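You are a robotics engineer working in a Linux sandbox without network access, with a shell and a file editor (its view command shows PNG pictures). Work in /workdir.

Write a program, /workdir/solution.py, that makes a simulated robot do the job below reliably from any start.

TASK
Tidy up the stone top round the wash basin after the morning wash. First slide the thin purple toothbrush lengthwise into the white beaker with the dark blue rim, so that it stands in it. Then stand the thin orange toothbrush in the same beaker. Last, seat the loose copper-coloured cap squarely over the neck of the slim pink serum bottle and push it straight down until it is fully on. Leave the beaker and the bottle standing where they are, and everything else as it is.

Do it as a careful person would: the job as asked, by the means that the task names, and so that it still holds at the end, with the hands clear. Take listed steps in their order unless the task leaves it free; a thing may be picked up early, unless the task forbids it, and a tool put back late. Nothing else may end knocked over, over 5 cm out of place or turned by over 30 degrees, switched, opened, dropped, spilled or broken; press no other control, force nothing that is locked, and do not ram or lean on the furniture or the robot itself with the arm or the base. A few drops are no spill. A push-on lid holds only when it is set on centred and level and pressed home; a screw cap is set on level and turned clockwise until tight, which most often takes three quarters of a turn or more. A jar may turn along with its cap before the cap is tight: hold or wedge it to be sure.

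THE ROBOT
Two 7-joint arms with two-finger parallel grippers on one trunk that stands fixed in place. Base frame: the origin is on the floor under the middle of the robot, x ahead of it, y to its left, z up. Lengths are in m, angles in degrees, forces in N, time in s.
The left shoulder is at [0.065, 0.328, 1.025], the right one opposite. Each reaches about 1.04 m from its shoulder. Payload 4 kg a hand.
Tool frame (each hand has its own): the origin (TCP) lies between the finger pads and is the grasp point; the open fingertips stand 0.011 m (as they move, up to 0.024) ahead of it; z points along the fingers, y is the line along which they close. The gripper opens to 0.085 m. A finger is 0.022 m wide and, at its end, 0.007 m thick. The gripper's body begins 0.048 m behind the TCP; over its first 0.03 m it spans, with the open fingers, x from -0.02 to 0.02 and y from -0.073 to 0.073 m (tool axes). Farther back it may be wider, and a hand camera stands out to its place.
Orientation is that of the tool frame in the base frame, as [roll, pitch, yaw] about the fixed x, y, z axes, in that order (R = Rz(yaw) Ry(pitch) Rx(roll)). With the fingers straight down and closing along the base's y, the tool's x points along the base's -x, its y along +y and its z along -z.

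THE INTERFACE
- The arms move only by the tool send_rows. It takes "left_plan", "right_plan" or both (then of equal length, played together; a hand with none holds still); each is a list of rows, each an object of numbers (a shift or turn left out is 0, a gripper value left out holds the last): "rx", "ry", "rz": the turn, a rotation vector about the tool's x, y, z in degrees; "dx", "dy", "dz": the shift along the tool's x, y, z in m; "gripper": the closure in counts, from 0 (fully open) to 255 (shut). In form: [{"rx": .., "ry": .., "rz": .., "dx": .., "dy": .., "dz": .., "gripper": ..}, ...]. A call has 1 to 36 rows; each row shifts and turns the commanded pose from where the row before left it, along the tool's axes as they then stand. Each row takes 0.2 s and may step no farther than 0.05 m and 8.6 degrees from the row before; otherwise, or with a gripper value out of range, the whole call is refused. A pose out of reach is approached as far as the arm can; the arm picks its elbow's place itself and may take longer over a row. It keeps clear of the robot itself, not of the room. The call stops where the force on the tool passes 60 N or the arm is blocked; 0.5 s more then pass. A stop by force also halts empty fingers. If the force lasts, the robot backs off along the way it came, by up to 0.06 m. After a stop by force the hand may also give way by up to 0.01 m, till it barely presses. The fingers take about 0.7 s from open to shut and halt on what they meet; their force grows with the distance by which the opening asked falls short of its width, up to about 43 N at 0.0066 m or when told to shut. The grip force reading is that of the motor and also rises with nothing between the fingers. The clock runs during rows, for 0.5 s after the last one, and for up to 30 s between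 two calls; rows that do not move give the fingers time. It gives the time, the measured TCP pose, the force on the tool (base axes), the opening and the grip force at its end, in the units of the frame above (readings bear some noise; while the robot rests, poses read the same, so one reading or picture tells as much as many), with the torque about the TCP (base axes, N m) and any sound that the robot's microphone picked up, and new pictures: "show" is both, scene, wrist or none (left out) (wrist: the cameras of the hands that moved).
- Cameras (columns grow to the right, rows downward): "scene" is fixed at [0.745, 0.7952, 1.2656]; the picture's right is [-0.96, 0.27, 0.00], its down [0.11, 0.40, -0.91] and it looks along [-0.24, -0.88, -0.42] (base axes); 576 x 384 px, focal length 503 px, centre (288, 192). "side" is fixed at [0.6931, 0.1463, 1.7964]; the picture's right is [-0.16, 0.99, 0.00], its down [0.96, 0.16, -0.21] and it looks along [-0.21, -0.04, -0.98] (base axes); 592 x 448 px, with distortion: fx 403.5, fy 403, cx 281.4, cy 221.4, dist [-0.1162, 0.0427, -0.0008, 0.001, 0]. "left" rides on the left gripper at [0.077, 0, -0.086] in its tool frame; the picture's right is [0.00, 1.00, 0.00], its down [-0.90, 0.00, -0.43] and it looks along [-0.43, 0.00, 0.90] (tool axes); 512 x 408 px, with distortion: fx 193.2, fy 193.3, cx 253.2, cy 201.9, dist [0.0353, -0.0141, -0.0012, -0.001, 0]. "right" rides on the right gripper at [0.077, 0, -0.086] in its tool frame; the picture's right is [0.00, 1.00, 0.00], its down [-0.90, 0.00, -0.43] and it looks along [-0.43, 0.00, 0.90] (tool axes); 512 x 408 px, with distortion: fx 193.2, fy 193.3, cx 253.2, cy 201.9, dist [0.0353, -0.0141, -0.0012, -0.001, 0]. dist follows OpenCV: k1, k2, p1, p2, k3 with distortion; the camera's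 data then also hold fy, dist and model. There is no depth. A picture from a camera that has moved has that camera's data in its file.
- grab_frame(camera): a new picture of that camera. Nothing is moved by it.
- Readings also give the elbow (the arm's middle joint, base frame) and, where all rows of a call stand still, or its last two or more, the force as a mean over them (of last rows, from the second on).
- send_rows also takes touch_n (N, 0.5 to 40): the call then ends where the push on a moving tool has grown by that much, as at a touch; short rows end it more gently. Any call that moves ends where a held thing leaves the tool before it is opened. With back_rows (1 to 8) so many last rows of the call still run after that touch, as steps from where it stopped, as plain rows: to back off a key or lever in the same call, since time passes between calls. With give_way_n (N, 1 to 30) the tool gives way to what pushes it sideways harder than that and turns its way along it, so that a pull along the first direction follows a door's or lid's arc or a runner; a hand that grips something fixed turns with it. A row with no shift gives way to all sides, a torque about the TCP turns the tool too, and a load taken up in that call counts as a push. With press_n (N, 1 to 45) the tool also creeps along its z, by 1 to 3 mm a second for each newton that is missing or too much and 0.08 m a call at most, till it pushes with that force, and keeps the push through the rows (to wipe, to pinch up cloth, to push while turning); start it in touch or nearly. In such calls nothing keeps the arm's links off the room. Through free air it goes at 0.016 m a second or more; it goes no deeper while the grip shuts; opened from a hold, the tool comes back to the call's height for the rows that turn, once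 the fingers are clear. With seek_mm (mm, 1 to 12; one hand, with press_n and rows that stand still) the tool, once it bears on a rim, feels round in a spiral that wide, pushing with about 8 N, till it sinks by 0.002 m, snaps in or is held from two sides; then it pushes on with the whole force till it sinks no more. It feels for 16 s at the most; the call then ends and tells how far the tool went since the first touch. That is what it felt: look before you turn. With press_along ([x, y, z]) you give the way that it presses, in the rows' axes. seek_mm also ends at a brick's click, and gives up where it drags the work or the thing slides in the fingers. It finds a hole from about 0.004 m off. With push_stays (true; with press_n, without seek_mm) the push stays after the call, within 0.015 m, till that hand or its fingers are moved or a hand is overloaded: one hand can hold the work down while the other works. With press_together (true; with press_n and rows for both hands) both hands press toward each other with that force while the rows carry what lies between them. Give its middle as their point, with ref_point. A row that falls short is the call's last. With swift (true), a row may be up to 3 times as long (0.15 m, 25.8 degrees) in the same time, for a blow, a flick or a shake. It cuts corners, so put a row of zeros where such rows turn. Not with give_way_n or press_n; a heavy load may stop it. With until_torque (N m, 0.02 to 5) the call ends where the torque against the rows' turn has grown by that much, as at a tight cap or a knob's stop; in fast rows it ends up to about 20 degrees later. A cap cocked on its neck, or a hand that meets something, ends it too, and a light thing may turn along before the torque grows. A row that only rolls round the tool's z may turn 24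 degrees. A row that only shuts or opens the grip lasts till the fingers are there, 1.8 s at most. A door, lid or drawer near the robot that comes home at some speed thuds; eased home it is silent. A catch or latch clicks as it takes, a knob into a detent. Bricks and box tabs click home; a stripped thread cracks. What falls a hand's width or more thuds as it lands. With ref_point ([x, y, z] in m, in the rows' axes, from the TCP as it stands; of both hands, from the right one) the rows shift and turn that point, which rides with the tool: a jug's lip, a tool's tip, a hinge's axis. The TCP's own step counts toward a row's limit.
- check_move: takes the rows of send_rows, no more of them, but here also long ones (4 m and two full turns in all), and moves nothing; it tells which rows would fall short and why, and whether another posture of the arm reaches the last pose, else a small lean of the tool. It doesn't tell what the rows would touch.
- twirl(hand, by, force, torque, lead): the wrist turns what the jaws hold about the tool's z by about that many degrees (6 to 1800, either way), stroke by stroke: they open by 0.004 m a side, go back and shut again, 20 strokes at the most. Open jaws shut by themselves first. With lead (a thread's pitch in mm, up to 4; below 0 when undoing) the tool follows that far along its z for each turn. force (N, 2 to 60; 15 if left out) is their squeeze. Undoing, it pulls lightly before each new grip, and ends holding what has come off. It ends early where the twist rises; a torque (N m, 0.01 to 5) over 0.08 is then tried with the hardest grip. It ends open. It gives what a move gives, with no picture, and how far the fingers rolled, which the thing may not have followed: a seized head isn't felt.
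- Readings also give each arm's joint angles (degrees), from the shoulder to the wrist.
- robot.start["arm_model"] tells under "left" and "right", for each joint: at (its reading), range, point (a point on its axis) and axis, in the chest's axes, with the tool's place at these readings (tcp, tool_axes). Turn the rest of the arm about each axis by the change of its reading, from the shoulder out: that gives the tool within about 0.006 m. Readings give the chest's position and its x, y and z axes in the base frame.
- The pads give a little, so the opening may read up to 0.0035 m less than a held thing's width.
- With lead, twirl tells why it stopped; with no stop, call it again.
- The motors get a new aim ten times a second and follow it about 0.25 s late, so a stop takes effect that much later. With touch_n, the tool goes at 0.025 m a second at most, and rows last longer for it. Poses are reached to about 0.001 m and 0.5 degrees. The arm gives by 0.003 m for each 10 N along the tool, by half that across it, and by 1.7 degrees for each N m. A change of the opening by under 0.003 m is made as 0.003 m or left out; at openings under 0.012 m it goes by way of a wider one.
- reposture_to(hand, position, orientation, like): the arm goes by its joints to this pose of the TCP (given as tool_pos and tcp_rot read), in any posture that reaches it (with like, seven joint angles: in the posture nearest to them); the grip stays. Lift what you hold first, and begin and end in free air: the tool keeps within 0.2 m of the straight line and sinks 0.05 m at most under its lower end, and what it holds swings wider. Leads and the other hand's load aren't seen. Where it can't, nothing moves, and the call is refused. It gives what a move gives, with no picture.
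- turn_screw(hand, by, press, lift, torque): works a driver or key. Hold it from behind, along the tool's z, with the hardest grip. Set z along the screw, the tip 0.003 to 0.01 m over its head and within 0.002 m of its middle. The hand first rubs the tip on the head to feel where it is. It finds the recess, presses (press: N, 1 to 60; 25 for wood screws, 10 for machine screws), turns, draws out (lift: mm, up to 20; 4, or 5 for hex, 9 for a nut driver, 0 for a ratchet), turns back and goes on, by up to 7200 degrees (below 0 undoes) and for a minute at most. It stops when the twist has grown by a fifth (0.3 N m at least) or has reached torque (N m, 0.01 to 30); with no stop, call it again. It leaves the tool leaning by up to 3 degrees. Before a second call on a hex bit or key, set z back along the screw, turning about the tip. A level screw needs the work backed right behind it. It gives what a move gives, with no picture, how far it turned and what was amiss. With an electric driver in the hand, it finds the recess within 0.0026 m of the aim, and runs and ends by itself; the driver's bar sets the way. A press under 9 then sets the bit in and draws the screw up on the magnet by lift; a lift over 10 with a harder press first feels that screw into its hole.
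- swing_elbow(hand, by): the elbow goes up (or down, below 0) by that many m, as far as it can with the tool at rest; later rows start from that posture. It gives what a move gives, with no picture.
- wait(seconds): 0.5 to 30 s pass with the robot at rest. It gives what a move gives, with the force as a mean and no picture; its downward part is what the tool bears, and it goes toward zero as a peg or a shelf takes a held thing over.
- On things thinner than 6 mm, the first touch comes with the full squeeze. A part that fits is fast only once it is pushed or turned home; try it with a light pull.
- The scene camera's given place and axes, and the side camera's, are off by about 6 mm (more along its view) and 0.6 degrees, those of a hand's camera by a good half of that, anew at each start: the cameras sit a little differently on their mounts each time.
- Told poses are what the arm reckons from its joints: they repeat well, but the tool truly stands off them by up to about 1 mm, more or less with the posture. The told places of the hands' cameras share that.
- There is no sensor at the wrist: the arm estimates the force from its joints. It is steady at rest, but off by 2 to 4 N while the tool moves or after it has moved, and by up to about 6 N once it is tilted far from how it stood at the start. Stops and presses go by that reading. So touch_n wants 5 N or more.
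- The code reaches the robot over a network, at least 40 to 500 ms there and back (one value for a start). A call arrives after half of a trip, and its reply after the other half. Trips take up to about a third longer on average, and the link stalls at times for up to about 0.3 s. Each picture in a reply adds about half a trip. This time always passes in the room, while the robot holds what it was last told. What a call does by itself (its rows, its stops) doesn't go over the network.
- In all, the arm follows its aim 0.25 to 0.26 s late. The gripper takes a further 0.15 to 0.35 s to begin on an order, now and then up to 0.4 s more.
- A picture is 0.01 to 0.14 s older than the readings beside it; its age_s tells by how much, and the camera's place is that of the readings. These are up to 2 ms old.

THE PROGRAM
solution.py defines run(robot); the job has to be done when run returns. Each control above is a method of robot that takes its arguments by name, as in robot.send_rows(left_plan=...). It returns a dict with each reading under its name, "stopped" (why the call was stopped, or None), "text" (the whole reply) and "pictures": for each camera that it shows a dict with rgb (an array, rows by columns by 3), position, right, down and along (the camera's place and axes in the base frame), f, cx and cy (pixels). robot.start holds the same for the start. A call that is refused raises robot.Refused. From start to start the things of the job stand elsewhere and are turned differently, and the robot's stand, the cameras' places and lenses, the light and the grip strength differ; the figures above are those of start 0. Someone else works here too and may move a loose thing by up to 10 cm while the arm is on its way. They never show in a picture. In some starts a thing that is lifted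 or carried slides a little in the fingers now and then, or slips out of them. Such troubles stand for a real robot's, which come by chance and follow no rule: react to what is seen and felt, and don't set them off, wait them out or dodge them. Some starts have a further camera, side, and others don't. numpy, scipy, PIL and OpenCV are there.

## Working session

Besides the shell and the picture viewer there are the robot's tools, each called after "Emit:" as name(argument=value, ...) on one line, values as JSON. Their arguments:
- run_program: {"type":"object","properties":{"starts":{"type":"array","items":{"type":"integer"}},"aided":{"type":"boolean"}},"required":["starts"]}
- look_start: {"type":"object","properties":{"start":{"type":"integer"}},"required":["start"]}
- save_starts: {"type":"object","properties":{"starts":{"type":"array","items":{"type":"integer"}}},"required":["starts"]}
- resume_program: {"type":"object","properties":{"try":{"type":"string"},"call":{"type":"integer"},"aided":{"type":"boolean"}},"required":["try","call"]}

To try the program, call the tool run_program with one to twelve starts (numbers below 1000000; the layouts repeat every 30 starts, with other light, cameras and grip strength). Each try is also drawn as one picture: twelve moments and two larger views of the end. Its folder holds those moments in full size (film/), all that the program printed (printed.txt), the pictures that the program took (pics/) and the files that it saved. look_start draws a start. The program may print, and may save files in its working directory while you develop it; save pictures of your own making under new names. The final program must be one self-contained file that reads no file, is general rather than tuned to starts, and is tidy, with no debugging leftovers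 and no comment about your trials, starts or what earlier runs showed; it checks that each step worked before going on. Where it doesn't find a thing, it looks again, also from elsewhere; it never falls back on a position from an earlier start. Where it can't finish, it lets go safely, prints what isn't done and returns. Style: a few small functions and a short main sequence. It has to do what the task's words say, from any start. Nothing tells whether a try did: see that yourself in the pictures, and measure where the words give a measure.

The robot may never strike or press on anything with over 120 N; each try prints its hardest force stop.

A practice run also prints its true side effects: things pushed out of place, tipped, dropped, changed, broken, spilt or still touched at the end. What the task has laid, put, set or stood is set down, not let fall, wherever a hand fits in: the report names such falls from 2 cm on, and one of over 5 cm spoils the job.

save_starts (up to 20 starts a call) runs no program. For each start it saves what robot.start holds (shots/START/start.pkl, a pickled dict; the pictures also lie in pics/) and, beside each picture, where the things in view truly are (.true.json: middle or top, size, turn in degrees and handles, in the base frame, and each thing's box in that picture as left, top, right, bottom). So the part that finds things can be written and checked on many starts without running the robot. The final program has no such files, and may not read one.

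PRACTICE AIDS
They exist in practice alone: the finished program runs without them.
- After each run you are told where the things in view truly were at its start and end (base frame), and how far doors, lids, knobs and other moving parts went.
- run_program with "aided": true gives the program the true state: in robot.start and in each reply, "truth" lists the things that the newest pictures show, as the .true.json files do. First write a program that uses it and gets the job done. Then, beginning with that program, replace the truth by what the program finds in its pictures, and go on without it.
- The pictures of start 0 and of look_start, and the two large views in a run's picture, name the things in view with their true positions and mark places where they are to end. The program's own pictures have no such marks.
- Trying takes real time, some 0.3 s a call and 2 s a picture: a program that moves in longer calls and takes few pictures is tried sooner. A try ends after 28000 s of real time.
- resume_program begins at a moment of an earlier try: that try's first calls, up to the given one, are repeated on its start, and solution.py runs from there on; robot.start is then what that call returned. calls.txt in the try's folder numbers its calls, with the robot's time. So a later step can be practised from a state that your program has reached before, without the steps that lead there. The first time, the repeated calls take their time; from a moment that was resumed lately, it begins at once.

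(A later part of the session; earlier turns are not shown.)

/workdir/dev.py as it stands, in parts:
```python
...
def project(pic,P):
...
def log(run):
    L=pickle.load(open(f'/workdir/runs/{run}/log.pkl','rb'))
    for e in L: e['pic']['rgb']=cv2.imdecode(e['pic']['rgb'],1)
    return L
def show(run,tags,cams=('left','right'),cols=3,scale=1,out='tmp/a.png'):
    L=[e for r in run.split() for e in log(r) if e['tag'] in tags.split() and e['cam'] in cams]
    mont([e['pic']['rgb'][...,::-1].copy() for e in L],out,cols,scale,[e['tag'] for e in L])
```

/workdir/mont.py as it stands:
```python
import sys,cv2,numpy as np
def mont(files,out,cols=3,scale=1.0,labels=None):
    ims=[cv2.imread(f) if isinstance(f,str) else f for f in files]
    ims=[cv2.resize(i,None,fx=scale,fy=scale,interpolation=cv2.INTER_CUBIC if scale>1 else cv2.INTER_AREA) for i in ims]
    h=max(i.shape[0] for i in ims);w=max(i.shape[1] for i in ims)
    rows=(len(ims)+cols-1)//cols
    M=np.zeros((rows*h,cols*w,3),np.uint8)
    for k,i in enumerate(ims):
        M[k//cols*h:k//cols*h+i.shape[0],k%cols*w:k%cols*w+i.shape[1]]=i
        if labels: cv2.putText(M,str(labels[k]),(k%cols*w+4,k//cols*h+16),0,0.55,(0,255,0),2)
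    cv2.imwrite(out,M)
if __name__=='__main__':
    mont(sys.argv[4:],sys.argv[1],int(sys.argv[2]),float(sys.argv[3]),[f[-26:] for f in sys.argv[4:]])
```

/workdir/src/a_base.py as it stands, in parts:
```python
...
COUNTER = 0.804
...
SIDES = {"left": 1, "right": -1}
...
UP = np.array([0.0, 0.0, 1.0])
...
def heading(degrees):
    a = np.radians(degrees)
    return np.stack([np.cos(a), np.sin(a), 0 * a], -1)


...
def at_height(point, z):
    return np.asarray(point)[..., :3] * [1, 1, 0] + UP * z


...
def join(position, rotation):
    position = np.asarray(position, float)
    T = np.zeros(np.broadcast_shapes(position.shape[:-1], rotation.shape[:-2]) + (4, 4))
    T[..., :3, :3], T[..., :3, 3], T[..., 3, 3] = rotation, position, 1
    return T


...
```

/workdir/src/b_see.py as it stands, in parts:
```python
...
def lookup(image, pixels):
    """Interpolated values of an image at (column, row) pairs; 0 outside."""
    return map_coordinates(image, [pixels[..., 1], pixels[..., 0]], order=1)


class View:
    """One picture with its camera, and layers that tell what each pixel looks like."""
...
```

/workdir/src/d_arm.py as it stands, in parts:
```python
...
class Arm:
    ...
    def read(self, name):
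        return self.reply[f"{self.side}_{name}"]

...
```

```bash
cd /workdir; for s in 0 3 4 5 9 13 16 19 21 23 24 27; do echo "== $s"; grep -E "CHANGE|SETBACK|EMPTY|SEEK|SNAP|slid|INHAND (shut|pressed) cap|INHAND over cap" runs/008_start$s/trace.txt | grep -v "slid 0.00[0-4]" | cut -c1-150; done
```

```text
== 0
slid 0.0143
CHANGE purple [-0.002  0.006 -0.001] yaw 21.0 27.0 tilt 86 t 155.7 157.5 orange_down
INHAND shut cap 187.6 [-1.5  0.7 15.5] 0
INHAND over cap 200.8 [-2.4  0.4 15.7] 0
SNAP 25 snap 42.2
INHAND pressed cap 211.1 [-2.9  1.1 15.8] 0
== 3
CHANGE purple [0.003 0.083 0.   ] yaw -63.0 -64.0 tilt 0 t 35.5 39.0 purple_low
INHAND shut cap 153.2 [-7.1  0.7 13.3] 0
INHAND over cap 164.1 [-7.4 -0.2 13.8] 0
SNAP 25 snap 39.9
INHAND pressed cap 173.6 [-7.2  0.2 14.1] 1
== 4
CHANGE purple [ 0.069 -0.004  0.   ] yaw 83.0 87.0 tilt 0 t 28.6 32.4 purple_low
SETBACK stopped in row 4 (left hand): the held thing left the tool; the commanded pose is now the measured one
SETBACK stopped in row 5 (right hand): the held thing left the tool; the commanded pose is now the measured one
CHANGE orange [ 0.003 -0.001  0.   ] yaw -107.0 -107.0 tilt 90 t 127.0 128.8 orange_at
slid 0.014
INHAND shut cap 211.8 [-8.3  0.3 12.3] 0
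INHAND over cap 224.0 [-11.4   1.   10.6] 3
SNAP 15 snap 37.0
INHAND pressed cap 231.8 [-11.8  -0.2  11.1] 2
== 5
== 9
== 13
CHANGE purple [ 0.016 -0.026  0.   ] yaw -165.0 -163.0 tilt 0 t 37.3 41.0 purple_low
SETBACK stopped in row 5 (right hand): the held thing left the tool; the commanded pose is now the measured one
CHANGE orange [-0.032 -0.225 -0.297] yaw -87.0 96.0 tilt 90 t 138.7 142.8 orange_left
INHAND shut cap 167.4 [-6.3 -0.5 13. ] 0
INHAND over cap 179.3 [-6.6  0.3 13.5] 1
SNAP 25 snap 40.6
INHAND pressed cap 189.4 [-6.9 -0.2 13.4] 1
== 16
INHAND shut cap 174.0 [-6.5 -0.1 14.3] 0
INHAND over cap 185.4 [-6.2 -0.2 15.1] 0
SNAP 15 snap 35.1
INHAND pressed cap 193.5 [-6.5 -0.1 15.1] 1
== 19
SETBACK stopped in row 5 (left hand): the held thing left the tool; the commanded pose is now the measured one
slid 0.0263
slid 0.0192
INHAND shut cap 189.7 [-5.2  0.3 14.8] 0
INHAND over cap 201.8 [-6.2  0.3 14.6] 1
SNAP 25 snap 39.5
INHAND pressed cap 212.5 [-5.8  0.3 15.2] 1
== 21
SETBACK the arm fell short
== 23
CHANGE purple [0.01 0.05 0.  ] yaw -118.0 -117.0 tilt 0 t 30.7 34.6 purple_low
CHANGE purple [ 0.002  0.006 -0.001] yaw -24.0 -19.0 tilt 55 t 126.9 128.9 orange_down
INHAND shut cap 159.4 [-5.7 -0.5 14.1] 0
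INHAND over cap 171.3 [-6.   0.  13.9] 0
SNAP 25 snap 25.6
INHAND pressed cap 182.5 [-5.8 -0.5 13.7] 1
== 24
INHAND shut cap 140.6 [-6.7  0.1 14.3] 0
INHAND over cap 153.4 [-7.6  0.2 14.3] 0
SNAP 25 snap 18.8
INHAND pressed cap 163.2 [-2.9  0.   1.4] 0
== 27
CHANGE purple [-0.018 -0.063  0.   ] yaw 69.0 67.0 tilt 0 t 39.8 44.2 purple_low
slid 0.0117
INHAND shut cap 233.3 [-3.4  0.6 14.6] 0
INHAND over cap 248.1 [-4.8  0.9 15.6] 1
SNAP 25 snap 23.5
INHAND pressed cap 260.3 [-4.8 -0.1 12.9] 0
```

```bash
cd /workdir && for s in 5 9 21; do echo "== $s"; tail -7 runs/008_start$s/trace.txt | cut -c1-190; done; grep -n -A14 "PLAN orange" runs/008_start13/trace.txt | cut -c1-200 | head -40
```

```text
== 5
  #34 57.1 send_ l [0.4407, 0.7038, 0.9799] F[-0.8, -0.1, 0.4] op0.036 q[-72, 41, -39, 145, -10, -77, 26]  
  #36 62.0 send_ l [0.4188, 0.6819, 1.0732] F[1.2, -0.4, 1.4] op0.036 q[-93, 45, -98, 89, -120, -82, 133]  
  #37 64.8 swing l [0.4188, 0.6819, 1.0733] F[-0.2, -0.5, 0.4] op0.036 q[-73, 16, -38, 89, -165, -57, 168]  
STAND {'name': 'toothbrush', 'centre': [0.48, 0.747, 0.887], 'size': [0.18, 0.011, 0.016], 'yaw': 41.0, 'tilt': 55, 'foot_top_z': [0.808, 0.965], 't': 64.8} [-0.029 -0.019  0.009] plan [-0.0
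PLAN orange left 2.3 False
  #40 66.5 send_ l [0.4188, 0.682, 1.0731] F[-0.2, -0.6, 0.4] op0.036 q[-73, 16, -38, 89, -165, -57, 168]  
  #41 73.5 send_ l [0.7216, 0.0779, 0.9101] F[0.0, 0.0, 0.6] op0.036 q[-1, 79, -103, 49, -88, -92, 175]  
== 9
  #67 138.8 swing l [0.4649, 0.6231, 1.0735] F[0.1, -0.6, -1.4] op0.0356 q[-56, 13, -25, 90, -171, -57, 172]  
STAND {'name': 'toothbrush', 'centre': [0.532, 0.68, 0.887], 'size': [0.18, 0.011, 0.016], 'yaw': 73.0, 'tilt': 55, 'foot_top_z': [0.808, 0.965], 't': 138.8} [-0.006 -0.034  0.009] plan [-0.
PLAN cap left 0.7 5
  #70 141.7 send_ l [0.4649, 0.6232, 1.0733] F[0.1, -0.6, -1.4] op0.0648 q[-56, 13, -26, 90, -171, -57, 172]  
  #71 146.6 send_ l [0.3875, 0.5249, 1.0534] F[1.2, -0.9, -0.3] op0.0648 q[-106, 29, -107, 110, -137, -65, 136]  
  #72 148.7 swing l [0.3877, 0.5245, 1.0531] F[0.0, -1.3, -1.5] op0.0648 q[-121, 11, -101, 110, -162, -53, 163]  
  #74 152.5 send_ l [0.4186, 0.6207, 0.9731] F[1.3, -0.9, -0.8] op0.0648 q[-75, 79, -123, 91, -102, -117, 175]  
== 21
INHAND up orange 91.0 [46.4 -0.1 17.4] 0.0
  #48 98.1 send_ r [0.7633, 0.2281, 1.0102] F[0.3, -1.2, -1.5] op0.0099 q[40, 59, 9, 31, -11, 44, 4]  
INHAND view orange 98.1 [45.6 -0.9 16.2] -90.0
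  #52 106.4 send_ r [0.8678, 0.2429, 1.1575] F[0.0, 0.3, -3.2] op0.0099 q[45, 89, 95, 2, 38, 36, 20]  
  #53 107.4 send_ r [0.8682, 0.2415, 1.1574] F[-0.5, -0.2, -3.3] op0.0099 q[45, 89, 95, 2, 39, 36, 20]  
SETBACK the arm fell short
{'name': 'toothbrush', 'centre': [0.891, 0.275, 1.128], 'size': [0.18, 0.011, 0.016], 'yaw': -110.0, 'tilt': 116, 'foot_top_z': [1.053, 1.204], 't': 107.4}
37:PLAN orange right 1.1 False
38-  #46 89.5 send_ l [0.2993, 0.3285, 1.1313] F[-1.8, 0.1, 0.5] op0.0355 q[15, -10, 11, 100, 2, 90, -4]  
39-  #47 91.1 send_ r [0.3012, -0.3297, 1.1295] F[-1.4, 0.5, -0.5] op0.0355 q[0, -10, 0, 100, 0, 90, 0]  
40-  #48 95.6 send_ r [0.6026, -0.4917, 0.8982] F[-3.6, 0.9, -2.5] op0.0355 q[-16, 41, 1, 72, 0, 65, 66]  
41-  #50 99.3 send_ r [0.6031, -0.4905, 0.8278] F[-2.1, 2.2, -1.1] op0.0355 q[-16, 46, 0, 77, 0, 56, 66]  
42-  #52 101.0 send_ r [0.6033, -0.4906, 0.8286] F[-1.8, 1.4, -1.1] op0.01 q[-16, 46, 0, 77, 0, 56, 66]  
43-INHAND shut orange 101.0 [-46.6   0.4  16.7] -0.1
44-  #54 102.6 send_ r [0.6036, -0.4914, 0.899] F[-0.9, 1.2, -1.5] op0.0 q[-16, 41, 0, 72, 0, 65, 65] stopped in row 5 (right hand): the held thing left the tool; the commanded pose is now the measure
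45-SETBACK stopped in row 5 (right hand): the held thing left the tool; the commanded pose is now the measured one
46-{'name': 'toothbrush', 'centre': [0.567, -0.512, 0.809], 'size': [0.18, 0.011, 0.016], 'yaw': 45.0, 'tilt': 90, 'foot_top_z': [0.803, 0.815], 't': 102.6}
47:PLAN orange right 0.7 False
48-  #58 105.5 send_ r [0.6036, -0.4914, 0.899] F[-1.3, 1.3, -2.0] op0.036 q[-16, 41, 0, 72, 0, 65, 65]  
49-  #59 106.8 send_ r [0.5992, -0.4798, 0.8978] F[-2.8, 0.6, 0.0] op0.036 q[-14, 41, 1, 74, -1, 64, 61]  
50-  #61 110.8 send_ r [0.5997, -0.4799, 0.8271] F[-2.5, 0.4, 1.1] op0.036 q[-15, 45, 1, 79, -1, 54, 61]  
51-  #63 112.8 send_ r [0.6, -0.4796, 0.8286] F[-2.4, 1.2, 3.0] op0.01 q[-15, 45, 1, 79, -1, 54, 61]  
52-INHAND shut orange 112.8 [-46.3  -3.2  19.4] 0.2
53-  #65 114.7 send_ r [0.599, -0.4799, 0.8959] F[-3.0, 1.8, -2.4] op0.0096 q[-15, 41, 0, 74, 0, 64, 61]  
54-INHAND up orange 114.7 [-46.7  -3.1  18.9] 0.0
55-  #67 120.6 send_ r [0.7295, 0.0554, 1.03] F[-1.2, 0.3, 1.3] op0.0096 q[32, 42, 5, 57, -5, 45, 3]  
56-INHAND view orange 120.6 [-47.5  -3.   19.2] -54.9
57-  #71 125.1 send_ r [0.8458, 0.0508, 1.0814] F[-2.3, -0.9, -1.2] op0.0096 q[7, 52, -29, 76, 1, -26, 8]  
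58-  #72 126.8 swing r [0.8457, 0.0512, 1.0814] F[-0.4, 0.2, 0.8] op0.0096 q[16, 49, -12, 77, 10, -27, -12]  
59-INHAND over orange 126.8 [-46.1  -2.5  18.8] -1.1
60-slid 0.0016
61-  #76 129.0 send_ r [0.8455, 0.0522, 1.0717] F[-1.9, 1.1, -0.9] op0.0096 q[16, 49, -12, 77, 10, -26, -12]  
```

```bash
cd /workdir
sed -n 60,72p runs/008_start13/trace.txt | cut -c1-220; echo; grep -E "PLAN|INHAND|slid" runs/008_start21/trace.txt; echo; grep -E "PLAN|INHAND|slid|SETB|^\{" runs/008_start19/trace.txt | cut -c1-170; echo; tail -12 runs/008_start24/trace.txt | cut -c1-170; python3 -c "
import dev;dev.show('008_start13 008_start19','orange_over orange_in purple_over',cams=('scene',),cols=3,scale=0.8)"
```

```text
slid 0.0016
  #76 129.0 send_ r [0.8455, 0.0522, 1.0717] F[-1.9, 1.1, -0.9] op0.0096 q[16, 49, -12, 77, 10, -26, -12]  
  #77 133.5 send_ r [0.8235, 0.0646, 0.9805] F[-1.6, 1.0, 2.4] op0.0096 q[19, 56, -10, 82, 6, -39, -9]  
INHAND in orange 133.5 [-46.   -2.7  18.8] -1.4
  #80 135.5 send_ r [0.8223, 0.0659, 0.9772] F[-1.3, -0.7, 1.7] op0.0096 q[19, 56, -9, 83, 6, -40, -9] stopped in row 4 (right hand): the force on the tool changed by as much as was asked; the commanded pose now l 
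INHAND down orange 135.5 [-46.6  -2.2  18.9] -1.4
touched True {'name': 'toothbrush', 'centre': [0.826, 0.083, 0.93], 'size': [0.18, 0.011, 0.016], 'yaw': -26.0, 'tilt': 77, 'foot_top_z': [0.841, 1.019], 't': 135.5}
  #82 137.0 send_ r [0.8236, 0.065, 0.9768] F[-1.6, 0.1, 1.1] op0.0355 q[19, 56, -10, 82, 6, -39, -9]  
  #83 138.7 send_ r [0.7811, 0.039, 1.0041] F[-1.5, -1.3, 0.7] op0.0355 q[18, 49, -10, 94, 6, -43, -9]  
CHANGE orange [-0.032 -0.225 -0.297] yaw -87.0 96.0 tilt 90 t 138.7 142.8 orange_left
  #85 142.8 send_ r [0.7214, 0.0517, 1.0494] F[-1.5, -0.2, -0.1] op0.0355 q[26, 41, -8, 56, 7, 47, -3]  thud
STAND {'name': 'toothbrush', 'centre': [0.761, -0.151, 0.656], 'size': [0.18, 0.011, 0.016], 'yaw': 96.0, 'tilt': 90, 'foot_top_z': [0.646, 0.666], 't': 142.8} [-0.05  -0.349 -0.153] plan [-0.021 -0.011  0.004] -30
PLAN cap left 0.4 30

PLAN purple left 0.3 False
INHAND shut purple 39.5 [-46.5   0.4  16.3] 0.2
INHAND up purple 41.5 [-45.9  -0.4  16.2] 0.2
INHAND view purple 47.3 [-46.1   0.2  16.2] 0.1
INHAND over purple 51.3 [-46.3   0.9  16.4] -1.7
slid 0.0002
INHAND in purple 58.4 [-45.5  -0.1  16.7] -1.5
INHAND down purple 64.5 [-46.1   0.1  16.6] -1.0
PLAN orange right 1.9 False
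INHAND shut orange 88.8 [45.5 -0.1 17. ] -0.3
INHAND up orange 91.0 [46.4 -0.1 17.4] 0.0
INHAND view orange 98.1 [45.6 -0.9 16.2] -90.0

PLAN purple left 0.8 False
INHAND shut purple 38.8 [46.8  0.5 16.2] -0.1
SETBACK stopped in row 5 (left hand): the held thing left the tool; the commanded pose is now the measured one
{'name': 'toothbrush', 'centre': [0.56, 0.007, 0.812], 'size': [0.18, 0.011, 0.016], 'yaw': -179.0, 'tilt': 0, 'foot_top_z': [0.804, 0.82], 't': 40.8}
PLAN purple left 0.8 False
INHAND shut purple 51.7 [45.9  1.  16. ] -0.0
INHAND up purple 53.8 [46.1  0.9 21.1] -4.8
INHAND view purple 60.1 [45.7  0.5 26.7] -40.3
INHAND over purple 68.4 [45.1 -0.3 26.6] -11.9
slid 0.0263
INHAND over purple 71.7 [47.1  0.2 27.6] -11.6
slid 0.0022
INHAND in purple 78.9 [46.5  0.  27.6] -10.9
INHAND down purple 85.2 [46.8 -0.4 28.1] -11.5
PLAN orange right 2.3 False
INHAND shut orange 116.1 [46.  -0.1 16.3] -0.0
INHAND up orange 118.3 [45.6  0.3 15.8] -0.0
INHAND view orange 124.7 [44.5  0.1 23.5] -74.2
INHAND over orange 134.9 [44.4 -0.2 23.3] -9.4
slid 0.0192
INHAND over orange 138.8 [44.2 -0.7 22.6] -10.7
slid 0.0013
INHAND in orange 146.2 [45.6  0.5 23.8] -11.1
INHAND down orange 152.5 [46.  -0.2 23.9] -10.9
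PLAN cap left 0.3 20
INHAND shut cap 189.7 [-5.2  0.3 14.8] 0
INHAND up cap 191.9 [-5.6  0.6 15.3] 0
INHAND a cap 195.5 [-5.6  0.3 14.9] 0
INHAND over cap 201.8 [-6.2  0.3 14.6] 1
{'name': 'serum cap', 'centre': [0.728, 0.282, 0.974], 'size': [0.044, 0.044, 0.055], 'yaw': -70.0, 'tilt': 1, 'foot_top_z': [0.946, 1.001], 't': 201.8} {'name': 'serum b
{'name': 'serum cap', 'centre': [0.728, 0.281, 0.938], 'size': [0.044, 0.044, 0.055], 'yaw': -70.0, 'tilt': 1, 'foot_top_z': [0.911, 0.966], 't': 207.9}
INHAND pressed cap 212.5 [-5.8  0.3 15.2] 1

{'name': 'serum cap', 'centre': [0.568, -0.44, 0.973], 'size': [0.044, 0.044, 0.055], 'yaw': -55.0, 'tilt': 0, 'foot_top_z': [0.946, 1.001], 't': 153.4} {'name': 'serum b
  #94 158.9 send_ r [0.5697, -0.4392, 0.9544] F[-1.9, 0.5, 2.5] op0.0437 q[-20, 19, -8, 107, 3, 28, 0] stopped in row 22 (right hand): the force on the tool changed by as
{'name': 'serum cap', 'centre': [0.569, -0.439, 0.938], 'size': [0.044, 0.044, 0.055], 'yaw': -55.0, 'tilt': 0, 'foot_top_z': [0.911, 0.966], 't': 158.9}
  #96 161.2 send_ r [0.5701, -0.4393, 0.9541] F[-3.5, 1.6, 15.0] op0.0437 q[-20, 19, -8, 107, 3, 27, 0]  
  #97 163.2 send_ r [0.572, -0.4393, 0.9395] F[-0.1, 0.1, 15.2] op0.0428 q[-19, 20, -8, 109, 3, 24, 0]  snap
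SNAP 25 snap 18.8
INHAND pressed cap 163.2 [-2.9  0.   1.4] 0
  #99 165.5 send_ r [0.5718, -0.4396, 0.9396] F[2.4, -0.7, 6.1] op0.0428 q[-20, 20, -8, 109, 3, 24, 0]  
  #100 167.4 send_ r [0.5717, -0.4395, 0.9396] F[0.3, -1.2, 1.4] op0.0653 q[-19, 20, -8, 109, 3, 24, 0]  
  #101 169.8 send_ r [0.5702, -0.4394, 1.0061] F[-1.3, -0.6, 0.7] op0.0653 q[-20, 15, -9, 101, 2, 37, 0]  
  #102 171.6 send_ r [0.5062, -0.4251, 1.0627] F[-0.6, -0.3, 0.7] op0.0653 q[-19, 7, -8, 99, 1, 54, -1]  
END {'name': 'serum cap', 'centre': [0.57, -0.439, 0.937], 'size': [0.044, 0.044, 0.055], 'yaw': -60.0, 'tilt': 0, 'foot_top_z': [0.909, 0.964], 't': 171.6} {'name': 'ser
```

View /workdir/tmp/a.png

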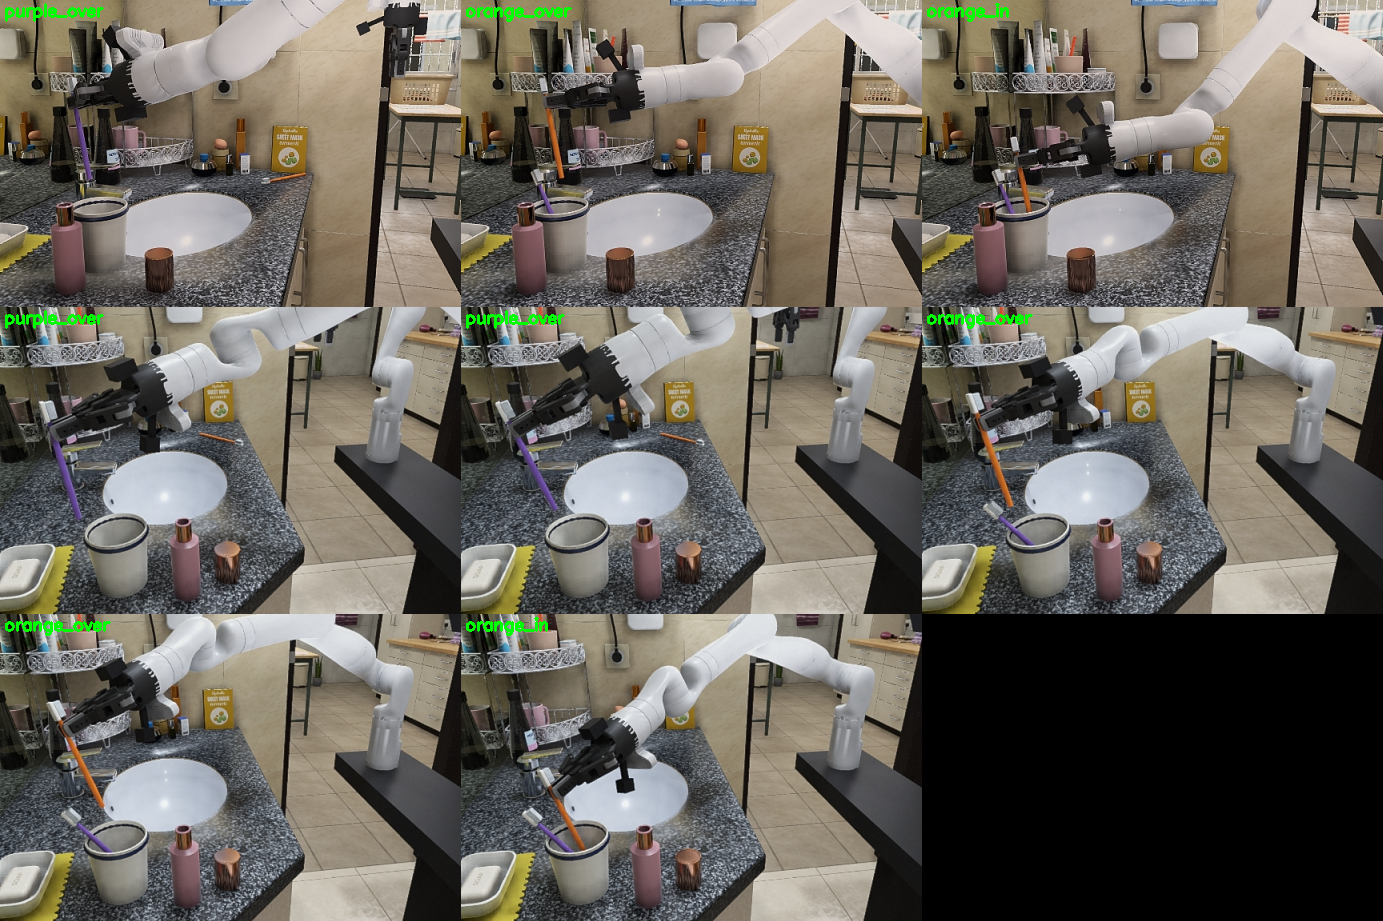

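```bash
cd /workdir
cat > ev.py <<'EOF'
import dev,time,sys,glob,os,pickle
exec(''.join(open(f).read() for f in sorted(glob.glob('/workdir/src/[a-d]*.py'))))
np.set_printoptions(precision=1,suppress=True,linewidth=200)
RUNS=['006_start1','006_start2']+[f'008_start{s}' for s in (0,3,4,5,9,13,16,19,21,23,24,27)]
def tpos(e,n):
    t=e['truth'][n];return np.array(t.get('centre',t.get('top')))
def crop(e,P,half,size=200):
    v=View(e['pic']);c=v.project(P);h=half*v.focal[0]/((P-v.eye)@v.axes[2]);k=size/2/h
    M=np.array([[k,0,size/2-k*c[0]],[0,k,size/2-k*c[1]]])
    return v,M,cv2.warpAffine(e['pic']['rgb'][...,::-1].copy(),M,(size,size),flags=cv2.INTER_CUBIC)
EOF
cat > tmp/c1.py <<'EOF'
exec(open('ev.py').read())
ims=[];lab=[]
for r in RUNS:
    L=dev.log(r)
    for tag in('bottle_look','cap_low','cap_at','neck_c'):
        for e in L:
            if e['tag']==tag and e['cam'] in SIDES:
                P=tpos(e,'cap')+0.0275*UP
                ims.append(crop(e,P,0.045,160)[2]);lab.append(r[9:]+tag[-4:]);break
dev.mont(ims,'tmp/a.png',11,1,lab)
EOF
python3 tmp/c1.py
```

```text
(no output)
```

View /workdir/tmp/a.png

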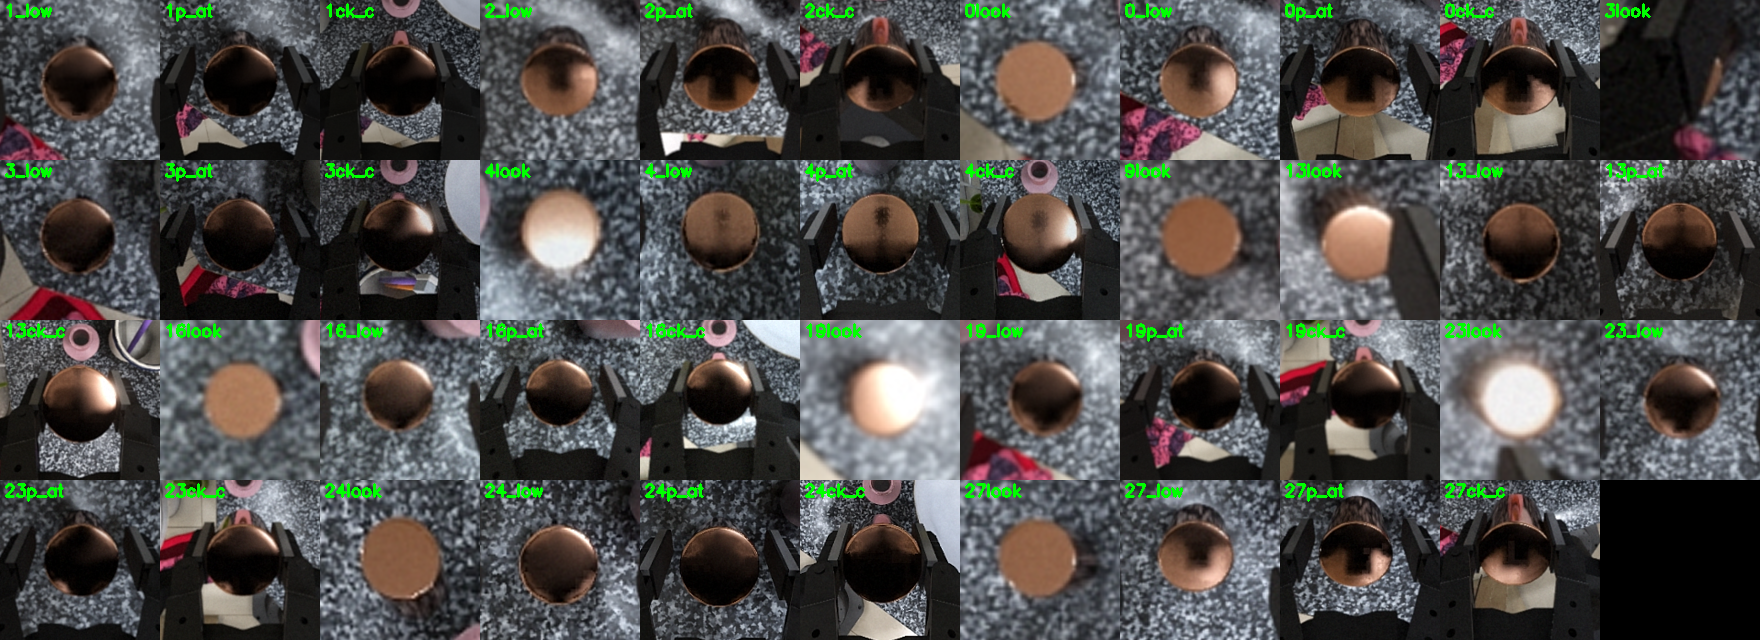

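```bash
cd /workdir && cat > tmp/c2.py <<'EOF'
exec(open('ev.py').read())
np.set_printoptions(precision=2,suppress=True,linewidth=220)
A={};ims=[];lab=[]
def prof(key,v,img,foot,rs,zs,half=None):
    a=np.arange(0,360,10)
    P=at_height(foot,COUNTER)+rs[:,None,None,None]*heading(a)+zs[None,:,None,None]*UP
    A.setdefault(key,[]).append(lookup(img,v.project(P)).mean(-1))
for r in RUNS:
    for e in dev.log(r):
        if e['cam'] not in SIDES: continue
        if e['tag']=='purple_view':
            v=View(e['pic']);prof('beaker',v,v.grey,tpos(e,'beaker'),np.arange(0.038,0.053,0.002),np.arange(0.075,0.111,0.003))
            ims.append(crop(e,tpos(e,'beaker')+0.08*UP,0.08,160)[2])
        if e['tag']=='neck_c':
            v=View(e['pic']);prof('neck',v,v.grey,tpos(e,'bottle'),np.arange(0.0,0.027,0.0015),np.array([0.105,0.135]))
            prof('neckpink',v,v.layers['pink'],tpos(e,'bottle'),np.arange(0.0,0.027,0.0015),np.array([0.105,0.135]))
            ims.append(crop(e,tpos(e,'bottle')+0.064*UP,0.035,160)[2])
        if e['tag'] in('cap_low','cap_at'):
            v=View(e['pic']);w=(v.rgb[...,0]-v.rgb[...,2])/(v.rgb[...,0]+v.rgb[...,2]+0.08)
            prof(e['tag'],v,w,tpos(e,'cap'),np.arange(0.015,0.028,0.001),np.array([0.055]))
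for k,a in A.items(): print(k,len(a));print(np.mean(a,0).T)
dev.mont(ims,'tmp/a.png',9,1)
EOF
python3 tmp/c2.py
```

```text
cap_low 11
[[ 0.25  0.24  0.24  0.23  0.21  0.18  0.14  0.09  0.04  0.   -0.02 -0.03 -0.04]]
cap_at 11
[[0.21 0.21 0.2  0.19 0.18 0.16 0.11 0.07 0.04 0.02 0.01 0.   0.01]]
neck 11
[[0.17 0.17 0.16 0.16 0.18 0.25 0.34 0.42 0.48 0.52 0.54 0.55 0.55 0.51 0.45 0.37 0.31 0.3 ]
 [0.14 0.14 0.14 0.16 0.22 0.31 0.41 0.5  0.53 0.54 0.53 0.49 0.44 0.38 0.32 0.31 0.32 0.32]]
neckpink 11
[[0.08 0.08 0.08 0.11 0.3  0.54 0.73 0.88 0.93 0.94 0.94 0.93 0.87 0.72 0.52 0.26 0.07 0.01]
 [0.03 0.04 0.09 0.24 0.43 0.68 0.9  0.97 0.96 0.91 0.8  0.61 0.42 0.25 0.1  0.03 0.02 0.01]]
beaker 12
[[0.6  0.6  0.6  0.59 0.58 0.58 0.57 0.56]
 [0.6  0.61 0.6  0.59 0.58 0.58 0.58 0.56]
 [0.61 0.61 0.6  0.58 0.58 0.58 0.59 0.54]
 [0.61 0.61 0.59 0.58 0.57 0.59 0.59 0.52]
 [0.61 0.61 0.59 0.57 0.57 0.6  0.58 0.49]
 [0.61 0.6  0.59 0.57 0.58 0.61 0.56 0.45]
 [0.61 0.6  0.58 0.57 0.59 0.61 0.53 0.43]
 [0.61 0.59 0.58 0.57 0.6  0.6  0.5  0.4 ]
 [0.6  0.58 0.58 0.57 0.61 0.57 0.46 0.38]
 [0.59 0.58 0.57 0.58 0.61 0.54 0.43 0.36]
 [0.59 0.58 0.57 0.6  0.59 0.51 0.4  0.35]
 [0.58 0.57 0.57 0.6  0.57 0.47 0.38 0.35]
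 [0.58 0.57 0.58 0.6  0.54 0.43 0.36 0.34]]
```

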